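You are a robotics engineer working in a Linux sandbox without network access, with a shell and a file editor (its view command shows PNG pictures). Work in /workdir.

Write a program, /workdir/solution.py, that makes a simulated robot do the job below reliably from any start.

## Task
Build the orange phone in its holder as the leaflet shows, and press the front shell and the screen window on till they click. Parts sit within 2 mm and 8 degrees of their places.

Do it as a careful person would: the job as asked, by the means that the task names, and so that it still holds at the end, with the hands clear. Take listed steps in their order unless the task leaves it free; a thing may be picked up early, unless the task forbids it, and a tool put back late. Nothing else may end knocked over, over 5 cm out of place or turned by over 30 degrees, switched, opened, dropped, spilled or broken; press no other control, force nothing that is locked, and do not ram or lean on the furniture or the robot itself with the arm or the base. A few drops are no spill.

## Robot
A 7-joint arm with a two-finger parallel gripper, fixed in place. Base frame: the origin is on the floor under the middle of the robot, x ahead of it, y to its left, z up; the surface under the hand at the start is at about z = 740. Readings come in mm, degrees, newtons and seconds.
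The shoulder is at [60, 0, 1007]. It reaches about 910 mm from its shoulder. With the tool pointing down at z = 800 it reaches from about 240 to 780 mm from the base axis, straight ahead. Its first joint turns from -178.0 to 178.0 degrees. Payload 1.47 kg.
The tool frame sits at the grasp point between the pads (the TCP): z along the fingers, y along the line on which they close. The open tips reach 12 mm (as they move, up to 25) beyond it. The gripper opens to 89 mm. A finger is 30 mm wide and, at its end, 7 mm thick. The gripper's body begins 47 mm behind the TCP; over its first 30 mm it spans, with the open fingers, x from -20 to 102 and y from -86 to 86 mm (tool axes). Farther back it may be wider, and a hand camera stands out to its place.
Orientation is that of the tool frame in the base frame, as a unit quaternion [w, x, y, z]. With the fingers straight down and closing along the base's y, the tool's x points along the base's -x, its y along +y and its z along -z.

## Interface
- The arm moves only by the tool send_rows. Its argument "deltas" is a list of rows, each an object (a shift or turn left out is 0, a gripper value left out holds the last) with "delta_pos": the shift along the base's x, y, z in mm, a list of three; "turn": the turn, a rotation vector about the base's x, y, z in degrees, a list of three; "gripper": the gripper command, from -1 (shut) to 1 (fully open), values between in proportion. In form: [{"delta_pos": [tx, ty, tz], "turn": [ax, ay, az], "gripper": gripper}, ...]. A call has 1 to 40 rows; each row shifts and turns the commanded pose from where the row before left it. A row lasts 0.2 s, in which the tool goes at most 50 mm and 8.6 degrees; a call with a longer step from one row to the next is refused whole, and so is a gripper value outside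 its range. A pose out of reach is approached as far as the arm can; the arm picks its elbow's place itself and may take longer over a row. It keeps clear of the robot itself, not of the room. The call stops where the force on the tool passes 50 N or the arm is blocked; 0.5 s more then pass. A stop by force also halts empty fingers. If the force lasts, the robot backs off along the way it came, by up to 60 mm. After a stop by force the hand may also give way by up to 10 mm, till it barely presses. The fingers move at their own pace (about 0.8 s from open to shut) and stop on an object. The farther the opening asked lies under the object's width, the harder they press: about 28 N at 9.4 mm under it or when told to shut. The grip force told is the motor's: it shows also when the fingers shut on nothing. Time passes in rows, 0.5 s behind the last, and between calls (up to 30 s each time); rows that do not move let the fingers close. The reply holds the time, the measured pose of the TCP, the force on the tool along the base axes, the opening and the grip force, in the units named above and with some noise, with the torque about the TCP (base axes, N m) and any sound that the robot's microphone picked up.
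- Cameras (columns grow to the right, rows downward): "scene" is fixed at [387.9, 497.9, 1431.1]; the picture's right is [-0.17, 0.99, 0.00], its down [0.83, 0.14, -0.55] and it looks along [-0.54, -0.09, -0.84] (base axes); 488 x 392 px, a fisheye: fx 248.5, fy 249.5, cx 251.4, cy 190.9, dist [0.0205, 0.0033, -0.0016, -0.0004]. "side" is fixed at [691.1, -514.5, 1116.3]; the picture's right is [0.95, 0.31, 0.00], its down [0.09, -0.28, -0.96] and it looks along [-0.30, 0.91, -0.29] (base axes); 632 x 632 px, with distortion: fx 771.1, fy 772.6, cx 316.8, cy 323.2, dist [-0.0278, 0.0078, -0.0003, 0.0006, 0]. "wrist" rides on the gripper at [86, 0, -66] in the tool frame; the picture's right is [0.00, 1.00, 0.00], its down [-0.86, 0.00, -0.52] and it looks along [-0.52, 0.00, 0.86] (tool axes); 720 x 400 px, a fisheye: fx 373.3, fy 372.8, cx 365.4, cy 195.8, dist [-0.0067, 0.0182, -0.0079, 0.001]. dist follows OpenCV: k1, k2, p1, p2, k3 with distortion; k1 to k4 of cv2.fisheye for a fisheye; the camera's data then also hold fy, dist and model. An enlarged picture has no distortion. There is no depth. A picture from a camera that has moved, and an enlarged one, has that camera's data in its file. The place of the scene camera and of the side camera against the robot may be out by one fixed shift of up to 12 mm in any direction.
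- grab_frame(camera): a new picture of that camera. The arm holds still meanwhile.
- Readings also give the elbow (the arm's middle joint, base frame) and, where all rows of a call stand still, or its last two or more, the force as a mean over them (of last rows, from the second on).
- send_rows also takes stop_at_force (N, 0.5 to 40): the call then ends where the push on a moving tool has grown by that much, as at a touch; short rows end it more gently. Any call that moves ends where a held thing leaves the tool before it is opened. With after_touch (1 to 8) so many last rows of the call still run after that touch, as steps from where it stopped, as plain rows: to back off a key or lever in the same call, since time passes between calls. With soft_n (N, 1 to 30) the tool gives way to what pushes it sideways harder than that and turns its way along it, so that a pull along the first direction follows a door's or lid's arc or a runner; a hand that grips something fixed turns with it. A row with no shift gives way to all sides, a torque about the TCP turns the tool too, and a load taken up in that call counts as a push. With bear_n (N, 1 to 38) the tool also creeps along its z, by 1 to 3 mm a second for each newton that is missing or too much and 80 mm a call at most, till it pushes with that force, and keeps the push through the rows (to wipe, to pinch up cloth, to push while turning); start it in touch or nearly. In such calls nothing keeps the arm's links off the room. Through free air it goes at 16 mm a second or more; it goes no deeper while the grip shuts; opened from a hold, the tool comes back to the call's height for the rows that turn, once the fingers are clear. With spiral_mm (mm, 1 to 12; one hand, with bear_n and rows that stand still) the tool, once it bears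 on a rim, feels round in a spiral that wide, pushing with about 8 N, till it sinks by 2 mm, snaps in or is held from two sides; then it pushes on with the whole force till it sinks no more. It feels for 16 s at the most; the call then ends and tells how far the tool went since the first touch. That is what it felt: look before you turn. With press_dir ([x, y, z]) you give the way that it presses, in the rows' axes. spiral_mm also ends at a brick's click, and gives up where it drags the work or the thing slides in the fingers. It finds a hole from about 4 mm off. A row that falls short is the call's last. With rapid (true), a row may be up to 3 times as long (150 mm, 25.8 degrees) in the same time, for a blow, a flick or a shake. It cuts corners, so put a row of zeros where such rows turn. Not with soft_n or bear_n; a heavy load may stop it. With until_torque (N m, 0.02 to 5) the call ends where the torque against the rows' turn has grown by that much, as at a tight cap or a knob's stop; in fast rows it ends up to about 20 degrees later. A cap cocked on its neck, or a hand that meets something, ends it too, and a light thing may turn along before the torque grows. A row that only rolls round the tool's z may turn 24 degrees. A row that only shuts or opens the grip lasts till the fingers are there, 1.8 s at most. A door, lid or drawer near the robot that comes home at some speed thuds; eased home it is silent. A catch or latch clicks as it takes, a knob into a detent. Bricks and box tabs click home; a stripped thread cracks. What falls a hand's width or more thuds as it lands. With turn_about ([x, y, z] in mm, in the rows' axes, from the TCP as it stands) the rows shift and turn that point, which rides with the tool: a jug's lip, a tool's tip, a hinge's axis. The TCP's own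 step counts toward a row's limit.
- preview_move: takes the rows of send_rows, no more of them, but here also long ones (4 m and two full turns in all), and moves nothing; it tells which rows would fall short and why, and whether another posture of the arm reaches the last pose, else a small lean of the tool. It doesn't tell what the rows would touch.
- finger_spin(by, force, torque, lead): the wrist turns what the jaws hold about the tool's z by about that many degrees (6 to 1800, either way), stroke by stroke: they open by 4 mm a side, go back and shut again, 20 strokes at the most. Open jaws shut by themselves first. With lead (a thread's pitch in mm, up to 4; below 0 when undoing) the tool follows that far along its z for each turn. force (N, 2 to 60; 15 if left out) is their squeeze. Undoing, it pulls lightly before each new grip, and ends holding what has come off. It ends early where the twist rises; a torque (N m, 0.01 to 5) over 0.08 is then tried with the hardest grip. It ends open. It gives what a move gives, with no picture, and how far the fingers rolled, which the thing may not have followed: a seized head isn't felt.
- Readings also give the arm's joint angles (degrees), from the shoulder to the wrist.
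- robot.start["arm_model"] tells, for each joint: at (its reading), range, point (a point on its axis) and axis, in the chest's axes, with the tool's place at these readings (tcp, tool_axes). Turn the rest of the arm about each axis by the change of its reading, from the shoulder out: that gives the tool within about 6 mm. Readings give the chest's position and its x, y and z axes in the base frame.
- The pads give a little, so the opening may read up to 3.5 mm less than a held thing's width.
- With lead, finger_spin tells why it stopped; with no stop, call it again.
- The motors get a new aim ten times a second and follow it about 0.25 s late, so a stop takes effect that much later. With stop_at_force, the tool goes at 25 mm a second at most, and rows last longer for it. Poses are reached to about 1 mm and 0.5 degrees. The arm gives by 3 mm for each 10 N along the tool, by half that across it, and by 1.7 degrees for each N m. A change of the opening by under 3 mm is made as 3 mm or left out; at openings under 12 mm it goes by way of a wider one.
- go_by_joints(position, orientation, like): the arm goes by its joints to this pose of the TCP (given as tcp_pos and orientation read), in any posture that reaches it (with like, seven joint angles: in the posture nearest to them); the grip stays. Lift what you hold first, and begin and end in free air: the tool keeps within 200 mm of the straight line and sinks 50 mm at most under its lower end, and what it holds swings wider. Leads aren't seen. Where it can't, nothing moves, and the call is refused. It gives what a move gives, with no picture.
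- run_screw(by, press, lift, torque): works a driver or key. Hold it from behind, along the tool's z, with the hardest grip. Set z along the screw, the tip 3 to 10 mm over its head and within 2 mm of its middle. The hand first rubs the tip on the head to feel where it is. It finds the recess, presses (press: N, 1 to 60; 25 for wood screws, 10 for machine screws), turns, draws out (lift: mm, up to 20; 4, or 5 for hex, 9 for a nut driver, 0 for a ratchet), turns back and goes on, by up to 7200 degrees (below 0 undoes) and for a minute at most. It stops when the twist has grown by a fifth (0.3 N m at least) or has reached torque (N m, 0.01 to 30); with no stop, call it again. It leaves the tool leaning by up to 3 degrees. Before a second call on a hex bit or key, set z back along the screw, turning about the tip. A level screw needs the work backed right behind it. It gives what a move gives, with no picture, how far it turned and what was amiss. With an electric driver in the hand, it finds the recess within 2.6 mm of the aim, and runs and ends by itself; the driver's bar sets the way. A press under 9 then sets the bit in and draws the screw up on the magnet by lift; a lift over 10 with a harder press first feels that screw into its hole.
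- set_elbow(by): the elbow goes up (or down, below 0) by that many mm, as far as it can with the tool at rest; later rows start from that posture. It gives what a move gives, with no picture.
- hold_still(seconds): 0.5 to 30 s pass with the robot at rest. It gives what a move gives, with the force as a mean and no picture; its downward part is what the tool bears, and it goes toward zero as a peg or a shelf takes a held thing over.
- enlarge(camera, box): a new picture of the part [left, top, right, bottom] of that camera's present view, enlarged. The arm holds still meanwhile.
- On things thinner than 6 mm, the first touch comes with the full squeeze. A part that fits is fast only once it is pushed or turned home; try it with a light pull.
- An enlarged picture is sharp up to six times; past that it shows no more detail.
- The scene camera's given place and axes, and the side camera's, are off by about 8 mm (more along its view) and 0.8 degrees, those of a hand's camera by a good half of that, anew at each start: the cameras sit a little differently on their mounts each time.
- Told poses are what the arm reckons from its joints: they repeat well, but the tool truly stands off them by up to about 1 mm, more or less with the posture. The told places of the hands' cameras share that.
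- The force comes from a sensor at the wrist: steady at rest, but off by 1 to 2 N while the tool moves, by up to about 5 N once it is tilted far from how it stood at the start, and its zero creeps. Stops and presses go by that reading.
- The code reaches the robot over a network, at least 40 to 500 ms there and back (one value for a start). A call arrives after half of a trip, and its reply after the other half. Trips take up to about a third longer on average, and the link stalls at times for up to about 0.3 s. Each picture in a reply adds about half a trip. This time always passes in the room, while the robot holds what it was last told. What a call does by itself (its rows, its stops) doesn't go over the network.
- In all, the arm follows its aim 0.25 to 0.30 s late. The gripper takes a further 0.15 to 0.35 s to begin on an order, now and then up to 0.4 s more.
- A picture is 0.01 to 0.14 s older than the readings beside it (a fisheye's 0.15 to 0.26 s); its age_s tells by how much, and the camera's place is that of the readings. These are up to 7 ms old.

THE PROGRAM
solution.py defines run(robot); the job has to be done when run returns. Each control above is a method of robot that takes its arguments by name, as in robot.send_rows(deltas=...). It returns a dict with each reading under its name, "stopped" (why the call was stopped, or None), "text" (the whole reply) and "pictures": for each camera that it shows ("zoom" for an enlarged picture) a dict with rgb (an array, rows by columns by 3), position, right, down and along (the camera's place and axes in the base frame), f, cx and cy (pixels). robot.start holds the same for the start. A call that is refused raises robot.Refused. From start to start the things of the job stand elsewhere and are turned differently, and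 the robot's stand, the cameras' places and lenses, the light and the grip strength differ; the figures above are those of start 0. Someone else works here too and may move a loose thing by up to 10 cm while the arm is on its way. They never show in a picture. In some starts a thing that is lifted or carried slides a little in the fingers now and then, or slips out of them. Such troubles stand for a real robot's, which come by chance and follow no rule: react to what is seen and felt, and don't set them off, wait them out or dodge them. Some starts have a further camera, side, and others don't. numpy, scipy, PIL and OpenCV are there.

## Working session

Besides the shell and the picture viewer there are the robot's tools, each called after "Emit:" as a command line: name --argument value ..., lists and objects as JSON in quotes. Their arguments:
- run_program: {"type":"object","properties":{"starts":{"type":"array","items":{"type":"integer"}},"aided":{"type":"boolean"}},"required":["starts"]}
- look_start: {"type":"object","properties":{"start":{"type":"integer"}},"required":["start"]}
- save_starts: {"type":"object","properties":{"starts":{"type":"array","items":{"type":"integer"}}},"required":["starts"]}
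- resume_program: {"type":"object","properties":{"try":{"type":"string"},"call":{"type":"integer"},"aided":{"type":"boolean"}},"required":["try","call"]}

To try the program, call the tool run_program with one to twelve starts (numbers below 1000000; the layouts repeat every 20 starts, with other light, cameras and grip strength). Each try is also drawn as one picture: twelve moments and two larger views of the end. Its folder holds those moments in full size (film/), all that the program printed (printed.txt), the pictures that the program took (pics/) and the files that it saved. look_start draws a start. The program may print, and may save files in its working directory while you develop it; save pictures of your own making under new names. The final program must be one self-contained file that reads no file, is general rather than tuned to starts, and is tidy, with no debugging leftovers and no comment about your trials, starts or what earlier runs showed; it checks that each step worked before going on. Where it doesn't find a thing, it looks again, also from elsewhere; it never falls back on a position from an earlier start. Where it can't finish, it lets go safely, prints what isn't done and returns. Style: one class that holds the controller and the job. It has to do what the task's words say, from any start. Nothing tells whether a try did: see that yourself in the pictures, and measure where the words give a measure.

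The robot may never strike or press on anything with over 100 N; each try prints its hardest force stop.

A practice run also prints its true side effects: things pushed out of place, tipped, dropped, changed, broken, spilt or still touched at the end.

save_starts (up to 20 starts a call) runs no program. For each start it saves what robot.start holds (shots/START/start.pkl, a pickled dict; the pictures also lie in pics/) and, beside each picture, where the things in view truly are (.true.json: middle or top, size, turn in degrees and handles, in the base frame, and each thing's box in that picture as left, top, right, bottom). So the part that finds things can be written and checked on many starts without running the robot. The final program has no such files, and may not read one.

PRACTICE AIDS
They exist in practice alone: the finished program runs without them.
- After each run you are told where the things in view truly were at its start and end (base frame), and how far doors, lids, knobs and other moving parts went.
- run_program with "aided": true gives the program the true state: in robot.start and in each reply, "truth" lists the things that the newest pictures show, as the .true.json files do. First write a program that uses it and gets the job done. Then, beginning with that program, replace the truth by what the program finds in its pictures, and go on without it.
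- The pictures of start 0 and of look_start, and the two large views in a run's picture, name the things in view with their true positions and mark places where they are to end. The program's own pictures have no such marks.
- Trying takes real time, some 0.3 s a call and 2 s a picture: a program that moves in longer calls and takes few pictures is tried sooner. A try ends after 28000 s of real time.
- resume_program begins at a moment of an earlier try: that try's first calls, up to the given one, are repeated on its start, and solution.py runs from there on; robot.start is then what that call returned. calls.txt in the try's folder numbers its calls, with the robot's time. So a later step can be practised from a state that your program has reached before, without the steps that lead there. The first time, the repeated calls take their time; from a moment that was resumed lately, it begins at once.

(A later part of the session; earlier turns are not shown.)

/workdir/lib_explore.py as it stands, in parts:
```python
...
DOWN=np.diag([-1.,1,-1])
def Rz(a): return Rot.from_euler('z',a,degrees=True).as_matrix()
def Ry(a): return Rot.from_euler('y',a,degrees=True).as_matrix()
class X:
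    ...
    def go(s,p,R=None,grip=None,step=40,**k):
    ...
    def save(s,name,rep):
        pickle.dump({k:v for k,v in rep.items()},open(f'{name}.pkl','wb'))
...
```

View /workdir/v/leaf_s.png

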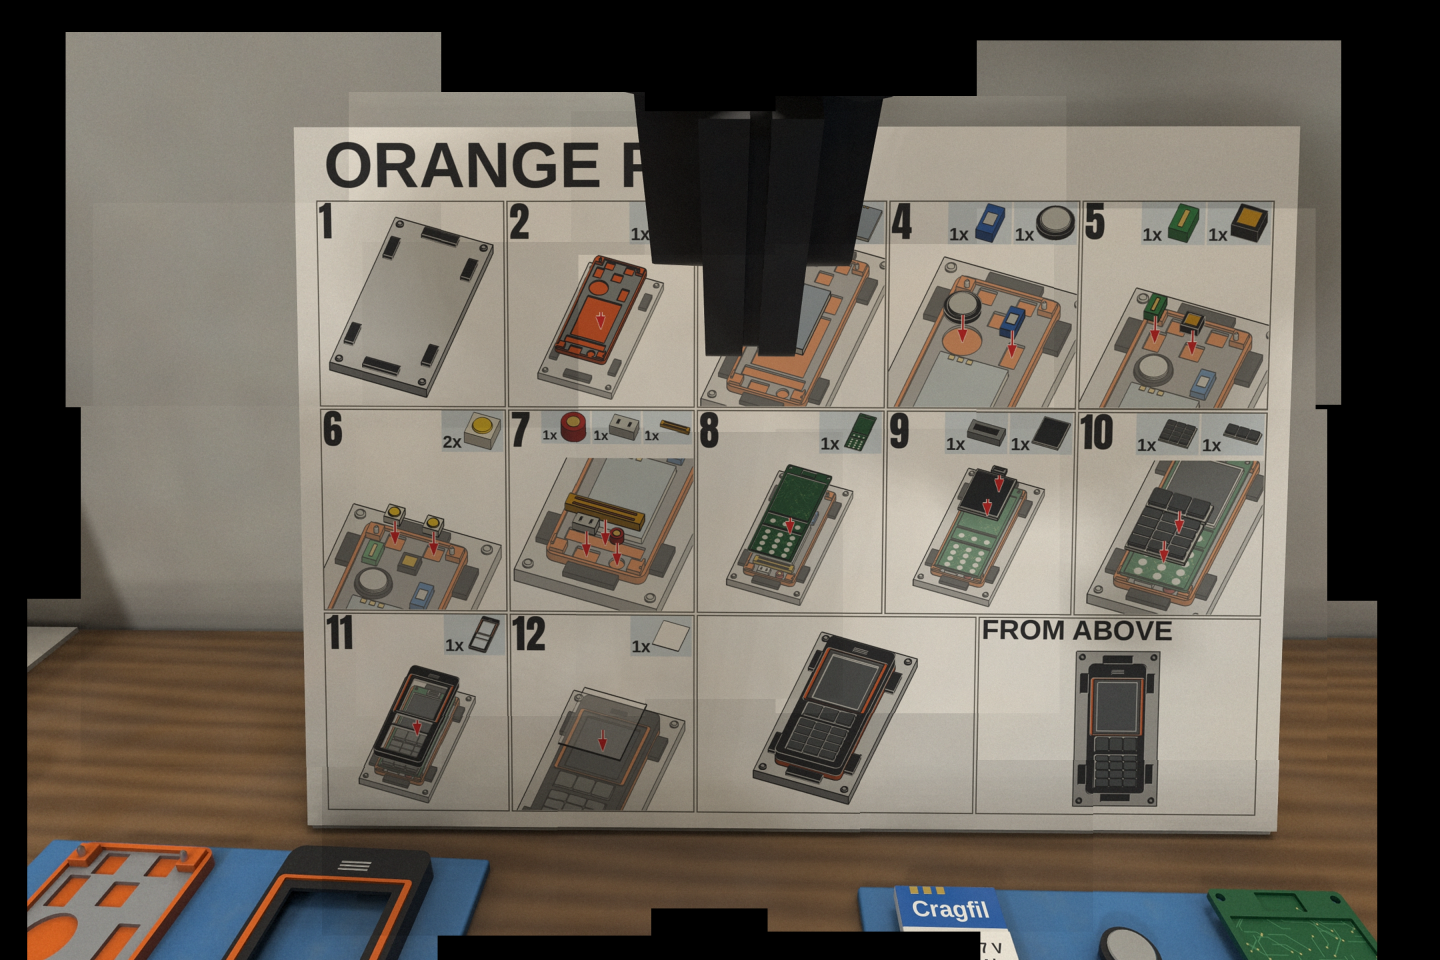

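View /workdir/v/a.png

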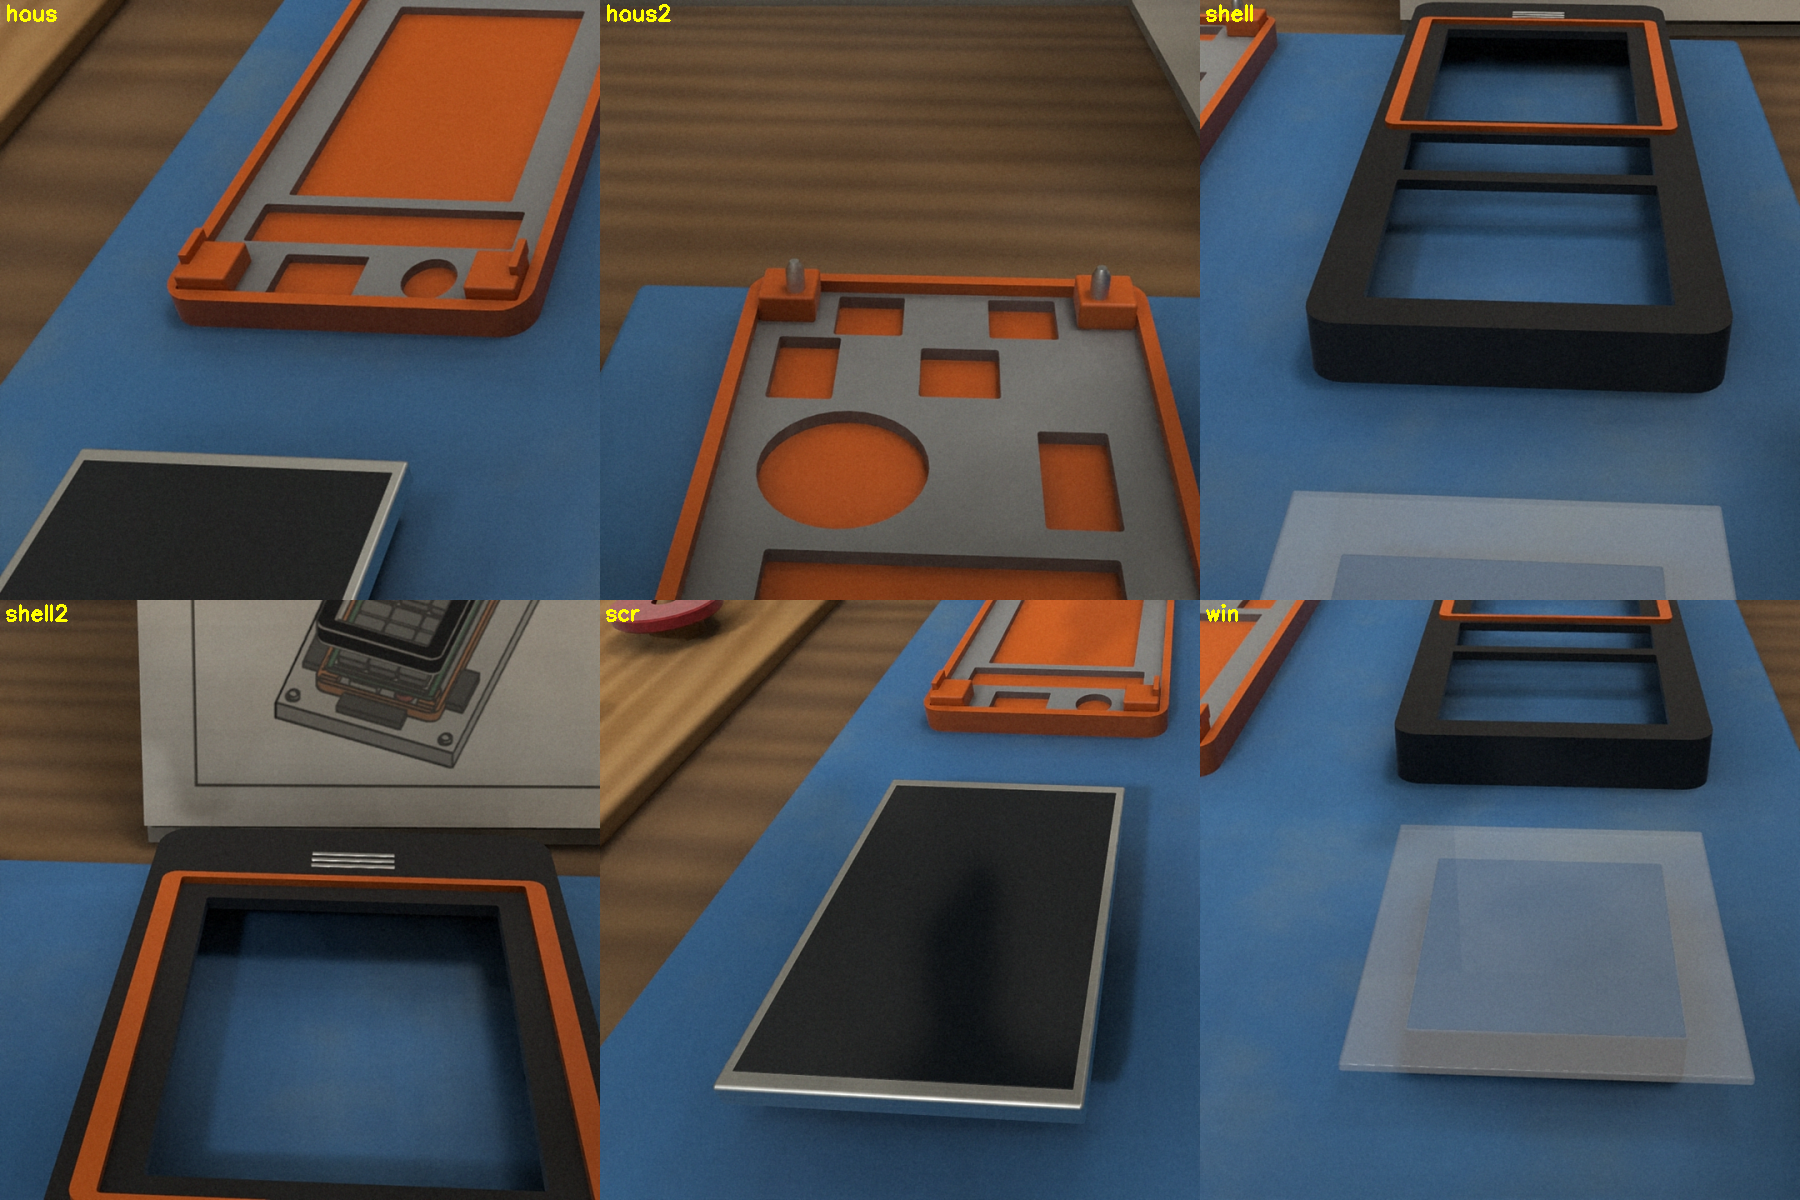

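View /workdir/v/b.png

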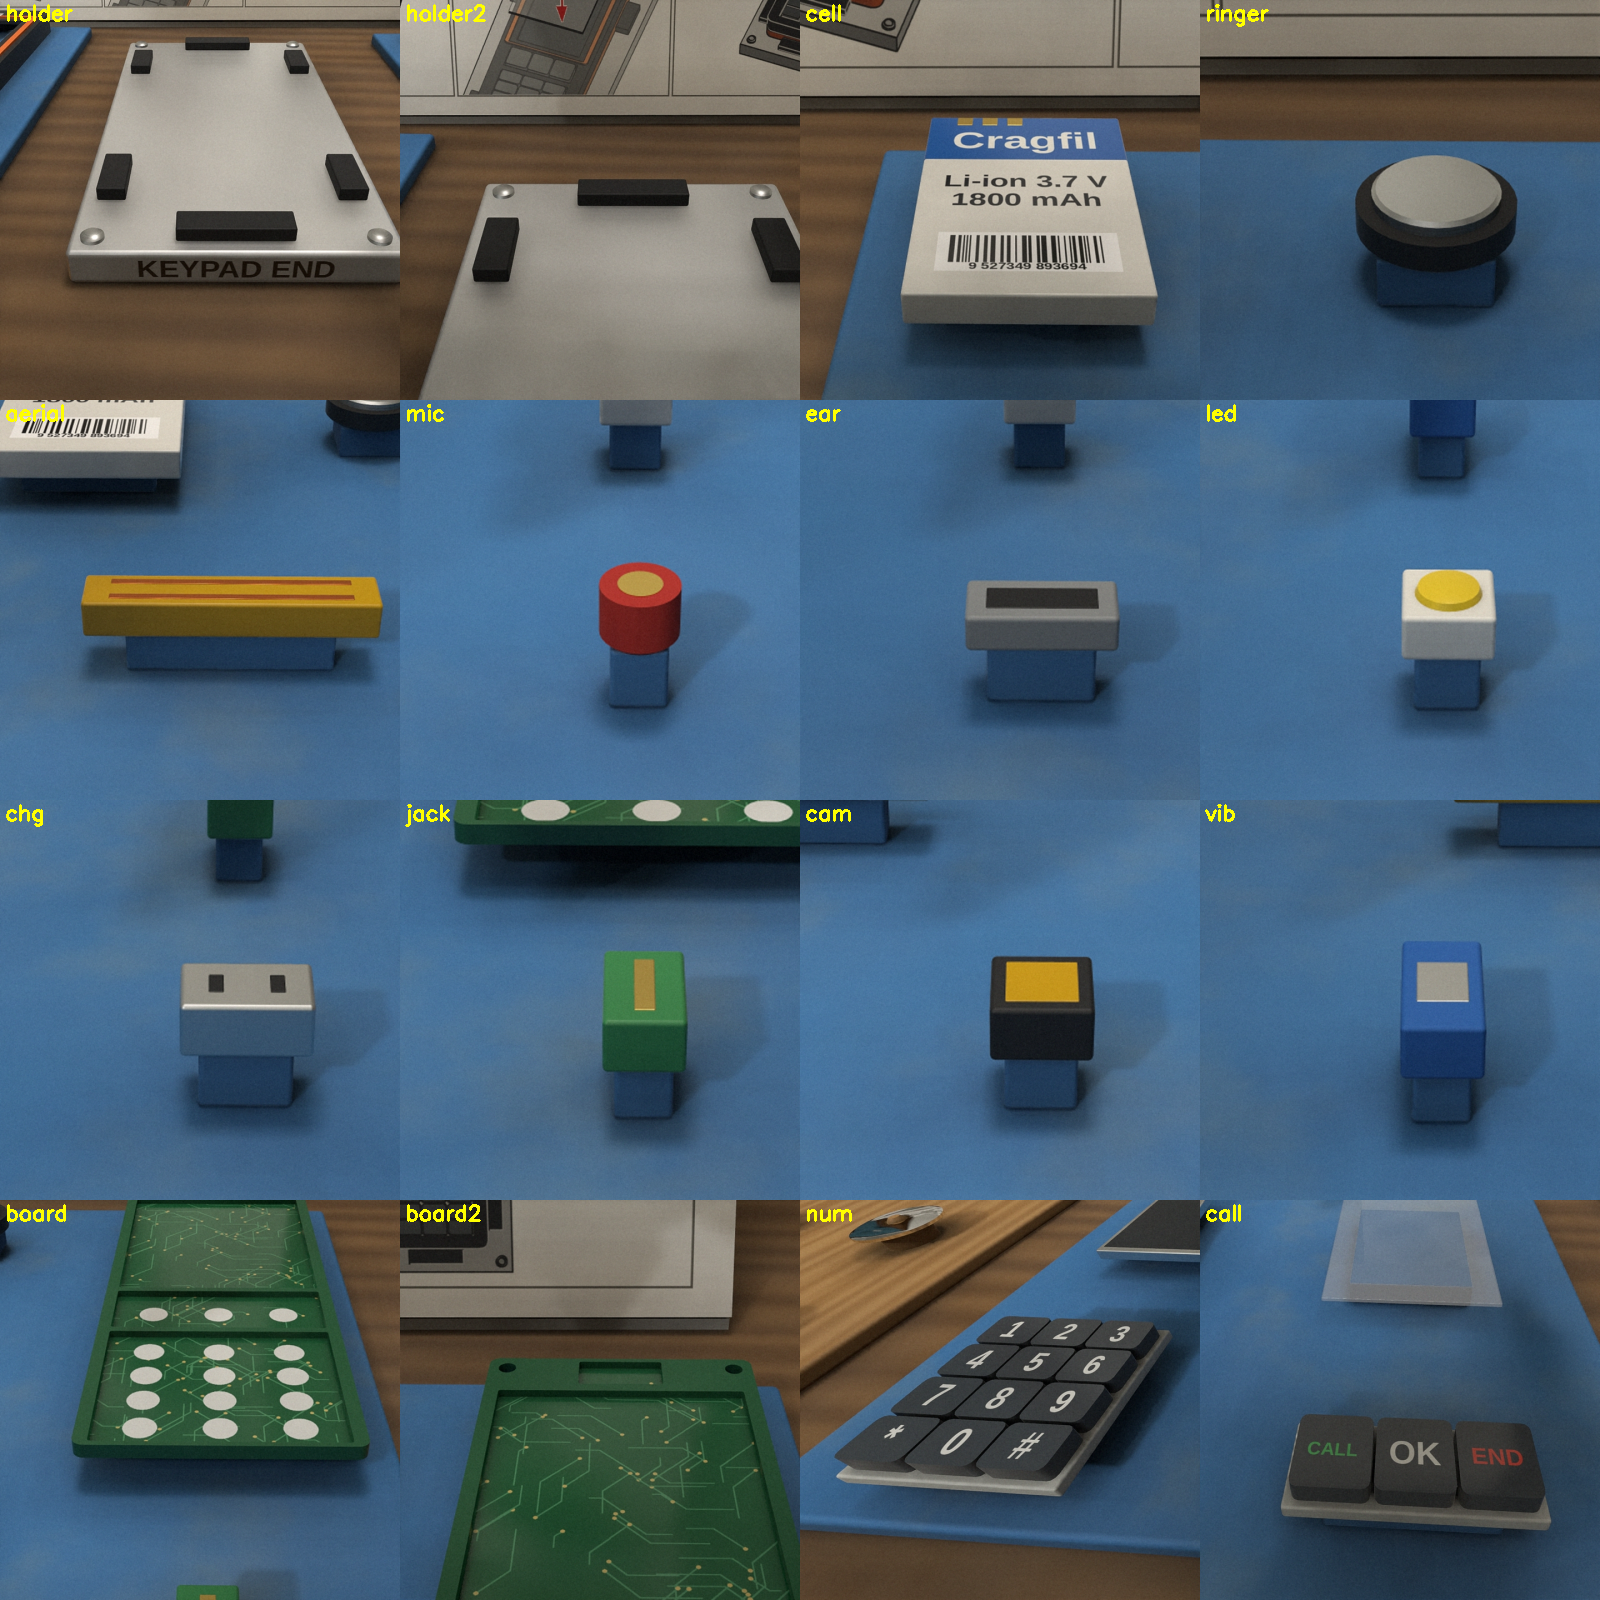

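```bash
cd /workdir; cat > tab2.py <<'E'
import json,numpy as np,glob,pickle
for i in range(20):
    s=pickle.load(open(f'shots/{i}/start.pkl','rb'))
    th={}
    for f in glob.glob(f'shots/{i}/pics/*.true.json'):
        for t in json.load(open(f))['things']: th[(t['name'],tuple(t['centre']))]=t
    sh=np.array(s['arm_model']['point'][0][:2])+s['chest position'][:2]
    d={k[0]:np.hypot(*(np.array(k[1][:2])-sh)) for k in th}
    print(i,s['arm_model']['point'][0],s['chest position'],s['joint angles'],{k[:7]:int(v) for k,v in d.items() if v>680 or v<290}, set(t['foot_top_z'][0] for t in th.values()))
    # mat-relative
    c=[t for t in th.values() if t['name']=='phone cell'][0]; a=np.radians(c['yaw']); R=np.array([[np.cos(a),np.sin(a)],[-np.sin(a),np.cos(a)]])
    if i in (0,2,4,14): print('    ',{t['name'][:9]:(R@(np.array(t['centre'][:2])-c['centre'][:2])).round().tolist() for t in th.values()})
E
python3 tab2.py
```

```text
0 [60.0, 0.0, 0.0] [0.2, 0.1, 1007.0] [-94.2, -50.7, 63.9, 122.1, 44.1, 87.2, 135.4] {} {753.0, 746.0}
     {'rear hous': [-300.0, -30.0], 'phone cel': [0.0, 0.0], 'ringer': [60.0, 4.0], 'vibrator ': [3.0, -132.0], 'rear came': [63.0, -132.0], 'torch dio': [63.0, -181.0], 'earphone ': [123.0, -136.0], 'aerial st': [27.0, -75.0], 'charging ': [123.0, -185.0], 'mouthpiec': [2.0, -231.0], 'main boar': [126.0, -33.0], 'phone scr': [-307.0, -156.0], 'earpiece': [62.0, -232.0], 'call key ': [-218.0, -234.0], 'number pa': [-310.0, -233.0]}
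1 [60.0, 0.0, 0.0] [0.0, -0.1, 1007.0] [34.6, 2.0, 4.5, 109.3, -0.2, 68.8, -140.7] {} {753.0, 746.0}
2 [60.0, 0.0, 0.0] [-0.0, 0.1, 1007.0] [40.4, -12.8, -2.8, 114.0, -0.7, 78.7, -142.1] {} {753.0, 746.0}
     {'rear hous': [-320.0, -36.0], 'phone cel': [0.0, 0.0], 'ringer': [60.0, 4.0], 'vibrator ': [3.0, -132.0], 'rear came': [62.0, -132.0], 'torch dio': [62.0, -182.0], 'earphone ': [122.0, -137.0], 'aerial st': [27.0, -76.0], 'charging ': [122.0, -185.0], 'mouthpiec': [2.0, -232.0], 'main boar': [125.0, -33.0], 'phone scr': [-306.0, -149.0], 'earpiece': [61.0, -233.0], 'call key ': [-212.0, -222.0], 'number pa': [-304.0, -227.0]}
3 [60.0, 0.0, 0.0] [-0.0, 0.0, 1007.1] [93.2, -34.5, -59.9, 120.9, -29.9, 79.6, -135.8] {'phone c': 767, 'ringer': 794, 'earphon': 704, 'aerial ': 708, 'main bo': 793} {753.0, 746.0}
4 [60.0, 0.0, 0.0] [0.1, 0.1, 1006.9] [-43.1, -13.9, 12.0, 115.6, 2.9, 78.0, 148.0] {'call ke': 254, 'number ': 284} {753.0, 746.0}
     {'rear hous': [-329.0, 5.0], 'phone cel': [0.0, 0.0], 'ringer': [60.0, 5.0], 'vibrator ': [5.0, -132.0], 'rear came': [64.0, -131.0], 'torch dio': [64.0, -181.0], 'earphone ': [124.0, -135.0], 'aerial st': [29.0, -76.0], 'charging ': [124.0, -184.0], 'mouthpiec': [4.0, -231.0], 'main boar': [126.0, -31.0], 'phone scr': [-344.0, -120.0], 'earpiece': [64.0, -231.0], 'call key ': [-262.0, -205.0], 'number pa': [-354.0, -197.0]}
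5 [60.0, 0.0, 0.0] [-0.0, -0.0, 1007.0] [-91.0, -51.5, 45.8, 122.0, 34.4, 97.6, 126.8] {'call ke': 252, 'number ': 265} {753.0, 746.0}
6 [60.0, 0.0, 0.0] [0.0, -0.1, 1006.9] [74.5, -51.8, -55.1, 124.3, -40.1, 91.3, -148.1] {'call ke': 264, 'number ': 251} {753.0, 746.0}
7 [60.0, 0.0, 0.0] [-0.1, -0.2, 1007.2] [34.2, 0.3, 0.6, 107.0, 0.0, 72.7, -145.3] {'phone c': 741, 'ringer': 774, 'earphon': 697, 'aerial ': 688, 'main bo': 780} {753.0, 746.0}
8 [60.0, 0.0, 0.0] [-0.1, -0.1, 1006.9] [59.5, -14.7, -23.7, 113.8, -6.0, 79.6, -142.4] {'call ke': 248, 'number ': 267} {753.0, 746.0}
9 [60.0, 0.0, 0.0] [0.1, 0.0, 1007.0] [79.9, -12.1, 0.1, 121.7, 0.0, 70.3, -100.0] {} {753.0, 746.0}
10 [60.0, 0.0, 0.0] [0.1, -0.0, 1007.1] [79.5, -19.4, -0.1, 127.8, 0.0, 71.5, -100.6] {'phone c': 775, 'ringer': 804, 'rear ca': 689, 'earphon': 719, 'aerial ': 718, 'chargin': 682, 'main bo': 806} {753.0, 746.0}
11 [60.0, 0.0, 0.0] [0.2, -0.0, 1007.1] [94.7, -34.7, -63.3, 125.6, -31.9, 74.4, -134.1] {} {753.0, 746.0}
12 [60.0, 0.0, 0.0] [0.0, -0.0, 1006.9] [78.7, -3.6, 3.4, 117.1, 0.2, 66.5, -97.9] {'phone c': 686, 'ringer': 710, 'main bo': 705} {753.0, 746.0}
13 [60.0, 0.0, 0.0] [-0.1, -0.1, 1006.9] [90.6, -40.2, -63.1, 126.6, -36.2, 77.2, -136.4] {'ringer': 706, 'main bo': 713} {753.0, 746.0}
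14 [60.0, 0.0, 0.0] [-0.1, 0.0, 1007.1] [67.8, -34.6, -32.3, 124.6, -17.8, 85.9, -138.3] {'ringer': 703, 'main bo': 702} {753.0, 746.0}
     {'rear hous': [-326.0, -73.0], 'phone cel': [0.0, 0.0], 'ringer': [60.0, 5.0], 'vibrator ': [3.0, -132.0], 'rear came': [63.0, -131.0], 'torch dio': [63.0, -182.0], 'earphone ': [123.0, -136.0], 'aerial st': [28.0, -76.0], 'charging ': [123.0, -184.0], 'mouthpiec': [3.0, -232.0], 'main boar': [126.0, -32.0], 'phone scr': [-313.0, -198.0], 'earpiece': [63.0, -232.0], 'call key ': [-213.0, -262.0], 'number pa': [-305.0, -274.0]}
15 [60.0, 0.0, 0.0] [0.1, 0.1, 1007.0] [68.8, -34.5, -33.2, 122.3, -18.1, 87.8, -138.6] {'ringer': 696, 'main bo': 711} {753.0, 746.0}
16 [60.0, 0.0, 0.0] [-0.0, 0.0, 1007.1] [64.7, -4.0, 0.0, 119.0, 0.1, 65.1, -115.3] {'phone c': 688, 'ringer': 714, 'main bo': 712} {753.0, 746.0}
17 [60.0, 0.0, 0.0] [0.1, -0.0, 1007.0] [45.4, 1.9, 2.3, 110.1, -0.1, 68.1, -132.3] {'main bo': 685} {753.0, 746.0}
18 [60.0, 0.0, 0.0] [0.1, -0.3, 1006.9] [57.7, -27.0, 0.8, 123.8, 0.3, 83.2, -121.5] {} {753.0, 746.0}
19 [60.0, 0.0, 0.0] [-0.1, 0.1, 1007.0] [60.5, -0.2, 0.2, 101.7, 0.0, 78.5, -119.2] {} {753.0, 746.0}
```

```bash
cd /workdir; cat lib_explore.py > solution.py; cat >> solution.py <<'E'
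def still(x,n=3,g=None):
    row={} if g is None else {'gripper':g}
    x.last=x.r.send_rows(deltas=[dict(row,delta_pos=[0,0,0])]*n); return x.last
def touch(x,tag,verbose=False):
    f0=still(x)['contact_force'][2]
    for k in range(4):
        r=x.r.send_rows(deltas=[{'delta_pos':[0,0,-0.5]}]*40,stop_at_force=2.5)
        if r['stopped']: break
    if verbose: print(r['text'])
    out=[]
    for dz in [0,-0.5,-0.5,-0.5,0.5,0.5,0.5,0.5,0.5]:
        r=x.r.send_rows(deltas=[{'delta_pos':[0,0,dz]}]+[{}]*3)
        out.append((r['tcp_pos'][2],round(r['contact_force'][2]-f0,1)))
    print(tag,'open',r['opening'],out)
    x.p=np.array(r['tcp_pos'])
def run(robot):
    x=X(robot)
    R=Rz(90)@DOWN
    r=robot.go_by_joints(position=[470,-135,900],orientation=[0,0,1,0],like=[-18,0,0,90,0,90,160]); print(r['text']); x.p=np.array(r['tcp_pos']); x.R=DOWN
    x.go([470,-135,820],R)
    for g in [1,0.5,0.3,0,-0.25,-0.5,-0.75,-0.85,-1]:
        x.go([470,-135,785],R); r=still(x,6,g); print(g,r['opening'],r['grip_force'])
        r=robot.enlarge(camera='wrist',box=[160,150,570,400]); x.save(f'f_{g}',dict(r,opening=x.last['opening'],tcp=x.last['tcp_pos'],q=x.last['orientation']))
        r=robot.enlarge(camera='wrist',box=[295,240,435,380]); x.save(f'fz_{g}',r)
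        touch(x,f'g {g}',g==1)
    R0=Rz(180)@DOWN
    x.go([470,-135,800],R0); print(x.last['text'])
    for t in [0,-5,-10,-20,-30,-45,10,20]:
        x.go([450,-135,790],Ry(t)@R0); touch(x,f'tilt {t}')
        x.go([450,-135,790])
    x.go([450,-135,790],R0)
    for t in [10,25]:
        x.go([450,-135,790],Rot.from_euler('x',t,degrees=True).as_matrix()@R0); touch(x,f'roll {t}')
        x.go([450,-135,790])
E
```

```text
(no output)
```

Emit:
run_program --starts '[5]'

```text
start 5: the program ran to its end; ended at 445 s after 270 calls; force stops 0; side effects: none; picture: runs/006_start5/film.png
truly, at the start (base frame, mm): rear housing middle [516.0, 71.0, 752.0], turned -92.0 degrees; phone cell middle [535.0, -254.0, 756.0], turned -91.0 degrees; ringer middle [538.0, -314.0, 756.0], turned -91.0 degrees; vibrator motor middle [403.0, -257.0, 756.0], turned -91.0 degrees; rear camera middle [402.0, -317.0, 756.0], turned -91.0 degrees; torch diode middle [353.0, -256.0, 756.0], turned -91.0 degrees; torch diode middle [352.0, -316.0, 756.0], turned -91.0 degrees; earphone connector middle [398.0, -377.0, 756.0], turned -91.0 degrees; aerial strip middle [459.0, -281.0, 756.0], turned -91.0 degrees; charging connector middle [350.0, -376.0, 756.0], turned -91.0 degrees; mouthpiece capsule middle [303.0, -256.0, 756.0], turned -91.0 degrees; main board middle [502.0, -380.0, 754.0], turned -91.0 degrees; phone screen middle [390.0, 76.0, 755.0], turned -92.0 degrees; earpiece middle [302.0, -316.0, 755.0], turned -91.0 degrees; call key strip middle [312.0, -13.0, 757.0], turned -92.0 degrees; number pad middle [313.0, 80.0, 757.0], turned -92.0 degrees
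truly, at the end (base frame, mm): rear housing middle [516.0, 71.0, 752.0], turned -92.0 degrees; phone cell middle [535.0, -254.0, 756.0], turned -91.0 degrees; ringer middle [538.0, -314.0, 756.0], turned -91.0 degrees; vibrator motor middle [403.0, -257.0, 756.0], turned -91.0 degrees; rear camera middle [402.0, -317.0, 756.0], turned -91.0 degrees; torch diode middle [353.0, -256.0, 756.0], turned -91.0 degrees; torch diode middle [352.0, -316.0, 756.0], turned -91.0 degrees; earphone connector middle [398.0, -377.0, 756.0], turned -91.0 degrees; aerial strip middle [459.0, -281.0, 756.0], turned -91.0 degrees; charging connector middle [350.0, -376.0, 756.0], turned -91.0 degrees; mouthpiece capsule middle [303.0, -256.0, 756.0], turned -91.0 degrees; main board middle [502.0, -380.0, 754.0], turned -91.0 degrees; phone screen middle [390.0, 76.0, 755.0], turned -92.0 degrees; earpiece middle [302.0, -316.0, 755.0], turned -91.0 degrees; call key strip middle [312.0, -13.0, 757.0], turned -92.0 degrees; number pad middle [313.0, 80.0, 757.0], turned -92.0 degrees
.1
g -0.5 open 22.0 [(775.6, 0.6), (775.6, 0.5), (775.5, 2.9), (775.5, 2.9), (775.5, 2.9), (775.5, 2.8), (775.6, 0.5), (775.6, 0.4), (776.6, 0.2)]
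-0.75 10.8 0.0
g -0.75 open 10.8 [(775.6, 0.4), (775.6, 0.4), (775.6, 2.8), (775.6, 2.9), (775.6, 2.9), (775.6, 2.8), (775.6, 0.5), (775.6, 0.4), (776.5, 0.3)]
-0.85 5.9 0.0
g -0.85 open 5.9 [(775.3, 0.9), (775.3, 0.9), (775.3, 2.8), (775.3, 2.8), (775.3, 2.9), (775.3, 2.9), (775.3, 0.3), (775.3, 0.3), (776.4, 0.2)]
-1 0.0 22.2
g -1 open 0.0 [(774.7, 0.4), (774.7, 0.5), (774.7, 2.9), (774.7, 2.8), (774.7, 2.9), (774.7, 2.9), (774.7, 0.6), (774.7, 0.4), (775.7, 0.4)]
clock: 218.9
tcp_pos: [469.4, -134.6, 799.2]
orientation: [0.002, 1.0, 0.001, 0.001]
contact_force: [0.0, 0.1, -0.2]
torque: [-0.02, 0.01, -0.01]
opening: 0.0
grip_force: 22.5
joint angles: [-48.6, 10.9, 30.0, 136.7, -10.0, 34.1, -10.9]
elbow: [145.9, -57.9, 1286.1]
joints allow a turn about the tool's z of: [190.0, -200.0]
chest position: [-0.0, -0.0, 1007.0]
chest axes: [[1.0, 0.0, 0.0], [0.0, 1.0, 0.0], [0.0, 0.0, 1.0]]
tilt 0 open 0.0 [(774.7, -0.2), (774.7, -0.3), (774.6, 2.4), (774.6, 2.4), (774.6, 2.6), (774.6, 2.4), (774.7, -0.1), (774.7, -0.1), (775.6, -0.2)]
tilt -5 open 0.0 [(775.8, 0.1), (775.8, 0.3), (775.8, 2.8), (775.8, 2.8), (775.8, 2.7), (775.8, 2.7), (775.8, 0.4), (775.8, 0.2), (776.8, 0.0)]
tilt -10 open 0.0 [(776.9, 0.5), (776.9, 0.1), (776.9, 2.9), (776.9, 2.8), (776.9, 2.9), (776.9, 2.9), (776.9, 0.4), (777.0, 0.2), (777.9, 0.1)]
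tilt -20 open 0.0 [(778.2, 0.2), (778.1, 2.5), (778.1, 2.6), (778.1, 5.4), (778.1, 3.3), (778.1, 3.2), (778.2, 0.5), (778.2, 0.2), (779.2, 0.0)]
tilt -30 open 0.0 [(778.9, 0.1), (778.9, 0.1), (778.9, 3.0), (778.9, 3.1), (778.9, 3.1), (778.9, 3.0), (778.9, 0.2), (778.9, 0.0), (779.9, -0.1)]
tilt -45 open 0.0 [(778.2, 0.2), (778.2, 0.2), (778.2, 2.6), (778.2, 2.8), (778.2, 2.8), (778.2, 2.7), (778.2, 0.2), (778.2, 0.1), (779.1, -0.1)]
tilt 10 open 0.0 [(777.0, 0.0), (777.0, 0.0), (776.9, 2.5), (776.9, 2.5), (776.9, 2.4), (776.9, 2.4), (777.0, 0.0), (777.0, -0.1), (777.9, -0.3)]
tilt 20 open 0.0 [(778.2, 0.1), (778.2, 0.0), (778.2, 2.7), (778.2, 2.6), (778.2, 2.6), (778.2, 2.7), (778.2, 0.0), (778.2, 0.0), (779.3, -0.1)]
roll 10 open 0.0 [(775.2, -0.2), (775.2, 0.0), (775.1, 2.6), (775.1, 2.4), (775.1, 2.5), (775.1, 2.5), (775.2, 0.2), (775.2, 0.0), (776.2, -0.4)]
roll 25 open 0.0 [(774.2, 0.0), (774.2, 0.2), (774.1, 2.9), (774.1, 2.9), (774.1, 2.9), (774.1, 2.9), (774.2, 0.2), (774.2, 0.1), (775.2, 0.0)]
```

```bash
cd /workdir; d=$(ls -d runs/* | tail -1); grep -v -E '^(chest|elbow)' $d/printed.txt | head -70
```

```text
clock: 1.8
tcp_pos: [470.1, -134.3, 899.6]
orientation: [-0.001, 0.001, 1.0, 0.0]
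contact_force: [0.1, 0.0, -0.1]
torque: [-0.01, 0.0, 0.0]
opening: 88.9
grip_force: 0.0
joint angles: [-42.8, -2.5, 24.5, 131.3, 1.3, 51.0, 160.9]
1 88.9 0.1
clock: 20.0
tcp_pos: [470.4, -135.8, 762.6]
orientation: [0.0, 0.708, -0.706, -0.001]
contact_force: [-0.2, -0.1, 0.4]
torque: [0.0, -0.01, -0.01]
opening: 88.9
grip_force: 0.1
joint angles: [-39.3, 16.3, 20.0, 136.6, -11.5, 28.7, 79.9]
joints allow a turn about the tool's z of: [150.0, -290.0]
stopped in row 9: the force on the tool changed by as much as was asked; the commanded pose now lies on the row's line, as far along as the tool got
g 1 open 88.9 [(762.6, 0.7), (762.6, 0.7), (762.5, 2.7), (762.5, 2.8), (762.5, 2.8), (762.5, 2.9), (762.6, 0.9), (762.6, 0.7), (763.6, 0.2)]
0.5 66.8 0.1
g 0.5 open 66.8 [(770.0, 0.9), (770.0, 0.7), (769.9, 2.6), (769.9, 2.5), (769.9, 2.6), (769.9, 2.5), (770.1, 0.7), (770.1, 0.6), (771.0, 0.0)]
0.3 58.1 0.1
g 0.3 open 58.1 [(771.9, 0.8), (771.9, 0.9), (771.8, 2.5), (771.8, 2.8), (771.8, 2.7), (771.8, 2.7), (771.9, 0.4), (771.9, 0.4), (772.9, 0.2)]
0 44.8 0.0
g 0 open 44.8 [(774.0, 0.5), (774.0, 0.3), (773.9, 3.1), (773.9, 3.0), (773.9, 3.1), (773.9, 3.1), (774.0, 0.8), (774.0, 0.4), (775.0, 0.2)]
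-0.25 32.9 0.1
g -0.25 open 32.9 [(775.2, 0.3), (775.2, 0.3), (775.2, 2.7), (775.2, 3.0), (775.2, 2.8), (775.2, 2.7), (775.2, 0.7), (775.2, 0.4), (776.1, 0.3)]
-0.5 22.0 0.1
g -0.5 open 22.0 [(775.6, 0.6), (775.6, 0.5), (775.5, 2.9), (775.5, 2.9), (775.5, 2.9), (775.5, 2.8), (775.6, 0.5), (775.6, 0.4), (776.6, 0.2)]
-0.75 10.8 0.0
g -0.75 open 10.8 [(775.6, 0.4), (775.6, 0.4), (775.6, 2.8), (775.6, 2.9), (775.6, 2.9), (775.6, 2.8), (775.6, 0.5), (775.6, 0.4), (776.5, 0.3)]
-0.85 5.9 0.0
g -0.85 open 5.9 [(775.3, 0.9), (775.3, 0.9), (775.3, 2.8), (775.3, 2.8), (775.3, 2.9), (775.3, 2.9), (775.3, 0.3), (775.3, 0.3), (776.4, 0.2)]
-1 0.0 22.2
g -1 open 0.0 [(774.7, 0.4), (774.7, 0.5), (774.7, 2.9), (774.7, 2.8), (774.7, 2.9), (774.7, 2.9), (774.7, 0.6), (774.7, 0.4), (775.7, 0.4)]
clock: 218.9
tcp_pos: [469.4, -134.6, 799.2]
orientation: [0.002, 1.0, 0.001, 0.001]
contact_force: [0.0, 0.1, -0.2]
torque: [-0.02, 0.01, -0.01]
opening: 0.0
grip_force: 22.5
joint angles: [-48.6, 10.9, 30.0, 136.7, -10.0, 34.1, -10.9]
joints allow a turn about the tool's z of: [190.0, -200.0]
tilt 0 open 0.0 [(774.7, -0.2), (774.7, -0.3), (774.6, 2.4), (774.6, 2.4), (774.6, 2.6), (774.6, 2.4), (774.7, -0.1), (774.7, -0.1), (775.6, -0.2)]
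tilt -5 open 0.0 [(775.8, 0.1), (775.8, 0.3), (775.8, 2.8), (775.8, 2.8), (775.8, 2.7), (775.8, 2.7), (775.8, 0.4), (775.8, 0.2), (776.8, 0.0)]
tilt -10 open 0.0 [(776.9, 0.5), (776.9, 0.1), (776.9, 2.9), (776.9, 2.8), (776.9, 2.9), (776.9, 2.9), (776.9, 0.4), (777.0, 0.2), (777.9, 0.1)]
tilt -20 open 0.0 [(778.2, 0.2), (778.1, 2.5), (778.1, 2.6), (778.1, 5.4), (778.1, 3.3), (778.1, 3.2), (778.2, 0.5), (778.2, 0.2), (779.2, 0.0)]
tilt -30 open 0.0 [(778.9, 0.1), (778.9, 0.1), (778.9, 3.0), (778.9, 3.1), (778.9, 3.1), (778.9, 3.0), (778.9, 0.2), (778.9, 0.0), (779.9, -0.1)]
tilt -45 open 0.0 [(778.2, 0.2), (778.2, 0.2), (778.2, 2.6), (778.2, 2.8), (778.2, 2.8), (778.2, 2.7), (778.2, 0.2), (778.2, 0.1), (779.1, -0.1)]
tilt 10 open 0.0 [(777.0, 0.0), (777.0, 0.0), (776.9, 2.5), (776.9, 2.5), (776.9, 2.4), (776.9, 2.4), (777.0, 0.0), (777.0, -0.1), (777.9, -0.3)]
tilt 20 open 0.0 [(778.2, 0.1), (778.2, 0.0), (778.2, 2.7), (778.2, 2.6), (778.2, 2.6), (778.2, 2.7), (778.2, 0.0), (778.2, 0.0), (779.3, -0.1)]
roll 10 open 0.0 [(775.2, -0.2), (775.2, 0.0), (775.1, 2.6), (775.1, 2.4), (775.1, 2.5), (775.1, 2.5), (775.2, 0.2), (775.2, 0.0), (776.2, -0.4)]
roll 25 open 0.0 [(774.2, 0.0), (774.2, 0.2), (774.1, 2.9), (774.1, 2.9), (774.1, 2.9), (774.1, 2.9), (774.2, 0.2), (774.2, 0.1), (775.2, 0.0)]
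```

```bash
cd /workdir; python3 - <<'E'
import pickle,numpy as np,cv2
d='runs/006_start5/'
def g(n,s=560):
    im=pickle.load(open(d+f'{n}.pkl','rb'))['pictures']['zoom']['rgb'][:,:,::-1]
    im=(255*(im/255.)**0.6).astype(np.uint8)
    im=cv2.resize(im,(s,s),interpolation=cv2.INTER_AREA); cv2.putText(im,n,(5,20),0,.7,(0,255,255),2); return im
a=[g(n) for n in ['f_1','f_0.3','f_-0.25','fz_-0.5','fz_-0.75','fz_-1']]
cv2.imwrite('v/a.png',np.vstack([np.hstack(a[:3]),np.hstack(a[3:])]))
E
```

```text
(no output)
```

View /workdir/v/a.png

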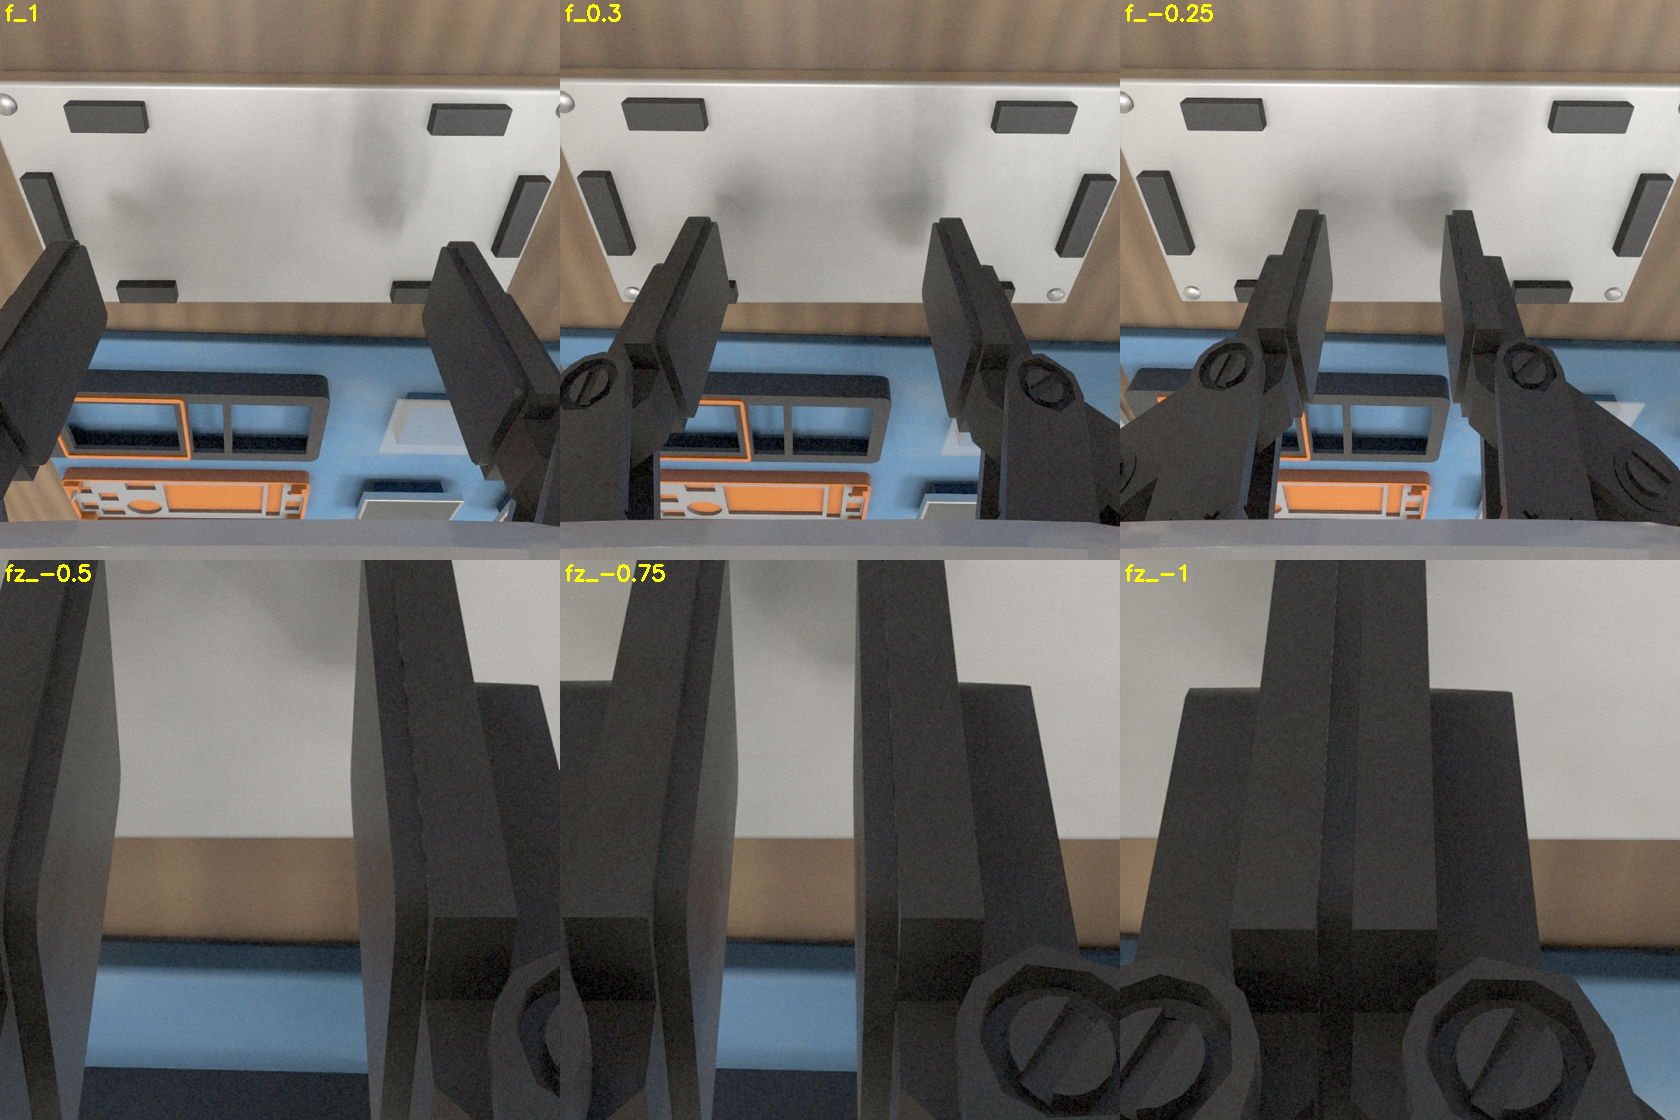

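```bash
cd /workdir; cat > meas.py <<'E'
import pickle,numpy as np,cv2
def pic(f): return pickle.load(open(f,'rb'))['pictures']['zoom']
def ortho(ps,c,yaw,z,w,h,s=10):
    a=np.radians(yaw); ex=np.array([np.cos(a),np.sin(a),0]); ey=np.array([-np.sin(a),np.cos(a),0])
    X,Y=np.meshgrid((np.arange(w*s)+.5)/s-w/2,h/2-(np.arange(h*s)+.5)/s)
    P=np.array([c[0],c[1],z])+X[...,None]*ex+Y[...,None]*ey
    out=np.zeros(X.shape+(3,),np.uint8)
    for p in ps:
        d=P-p['position']; zz=d@p['along']; u=(p['cx']+p['f']*(d@p['right'])/zz).astype(np.float32); v=(p['cy']+p['f']*(d@p['down'])/zz).astype(np.float32)
        m=(u>1)&(u<718)&(v>1)&(v<718); im=cv2.remap(p['rgb'],u,v,cv2.INTER_CUBIC); out[m]=im[m]
    return out
def rects(mask,w,h,s=10,amin=10):
    cs,_=cv2.findContours(mask.astype(np.uint8),cv2.RETR_LIST,cv2.CHAIN_APPROX_NONE)
    for c in cs:
        if cv2.contourArea(c)<amin*s*s: continue
        (x,y),(a,b),t=cv2.minAreaRect(c)
        if t>45: a,b,t=b,a,t-90
        print('c %.2f %.2f size %.2f %.2f ang %.2f'%((x+.5)/s-w/2,h/2-(y+.5)/s,a/s,b/s,t))
if __name__=='__main__':
    d='runs/004_start5/'
    ps=[pic(d+f'zz_hous_{k}.pkl') for k in (0,2,1)]
    for p in ps: print({k:v for k,v in p.items() if k!='rgb'})
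    o=ortho(ps,(510.5,66.3),-92.1,751.5,70,150)
    rects(cv2.GaussianBlur(o[...,2],(0,0),1)<85,70,150)
    print('shell')
    ps=[pic(d+f'zz_shell_{k}.pkl') for k in (0,2,1)]
    o2=ortho(ps,(511,-25.3),-92.1,760,70,150).astype(int)
    rects(o2[...,0]-o2[...,2]>40,70,150); print(); rects(o2[...,2]-o2[...,0]>15,70,150)
E
python3 meas.py
```

```text
{'position': array([515.6,  71.9, 953.8]), 'right': array([ 3.e-04,  1.e+00, -5.e-04]), 'down': array([ 1.0e+00, -3.0e-04,  2.8e-03]), 'along': array([ 2.8e-03, -5.0e-04, -1.0e+00]), 'f': 2045.1, 'cx': 362.1, 'cy': 762.8, 'age_s': 0.183}
{'position': array([515.5,  71.9, 953.9]), 'right': array([ 5.e-04,  1.e+00, -7.e-04]), 'down': array([ 1.0e+00, -5.0e-04,  2.4e-03]), 'along': array([ 2.4e-03, -7.0e-04, -1.0e+00]), 'f': 2042.6, 'cx': 362.1, 'cy': -44.8, 'age_s': 0.196}
{'position': array([515.5,  71.8, 953.7]), 'right': array([ 5.e-04,  1.e+00, -6.e-04]), 'down': array([ 1.0e+00, -5.0e-04,  2.3e-03]), 'along': array([ 2.3e-03, -6.0e-04, -1.0e+00]), 'f': 2123.2, 'cx': 362.3, 'cy': 358.5, 'age_s': 0.18}
c 10.40 -59.75 size 8.70 8.70 ang 45.00
c -0.55 -48.21 size 44.91 8.80 ang 0.68
c -0.13 -13.11 size 38.92 56.81 ang 0.70
c 16.30 27.75 size 8.90 16.80 ang 0.00
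c -11.72 29.00 size 20.66 20.63 ang -38.66
c 2.20 48.22 size 10.91 10.83 ang 0.66
c -18.80 48.95 size 8.90 14.00 ang 0.00
c 0.08 0.92 size 53.88 131.19 ang 0.76
c 0.00 0.00 size 69.90 149.90 ang 0.00
shell
c 0.32 20.48 size 47.37 56.18 ang 0.56
c 0.33 20.57 size 52.93 59.27 ang 0.57

c -0.36 -45.80 size 42.44 34.78 ang 0.62
c -0.10 -17.54 size 42.25 14.81 ang 0.61
c 0.27 20.32 size 39.38 49.15 ang 0.55
c -2.25 -4.35 size 65.40 140.60 ang 0.00
```

```bash
cd /workdir; python3 - <<'E'
import pickle,numpy as np
p=pickle.load(open('runs/005_start5/leafA_1_2.pkl','rb'))['pictures']['zoom']
def ray(u,v):
    U=3599-u/.4; V=2399-v/.4
    return p['along']+p['right']*(U-1800)/2000+p['down']*(V-1300)/2000
def hit(u,v,z):
    r=ray(u,v); return p['position']+r*(z-p['position'][2])/r[2]
a,b=hit(307,826,742),hit(1277,831,742); print(a,b,np.linalg.norm(a-b))
r1,r2=ray(293,127),ray(1300,126)
t1=(a[1]-p['position'][1])/r1[1]; t2=(b[1]-p['position'][1])/r2[1]
w=np.linalg.norm(a-b); t=w/np.linalg.norm(r1-r2)
c,d=p['position']+t*r1,p['position']+t*r2; print(c,d); m=(c+d-a-b)/2; print(m,np.degrees(np.arctan2(m[0],m[2])))
print('mat',hit(488,860,746),hit(859,887,746))
E
```

```text
[596.28148896   6.40264557 742.        ] [ 594.86843093 -413.74184661  742.        ] 420.14686841276745
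[ 699.06302234    4.70187792 1022.791514  ] [ 700.98991968 -415.44047323 1022.50363093]
[104.45151106  -1.69969714 280.64757246] 20.41427754357354
mat [576.28732304 -78.39257549 746.        ] [ 564.48946842 -228.53201812  746.        ]
```

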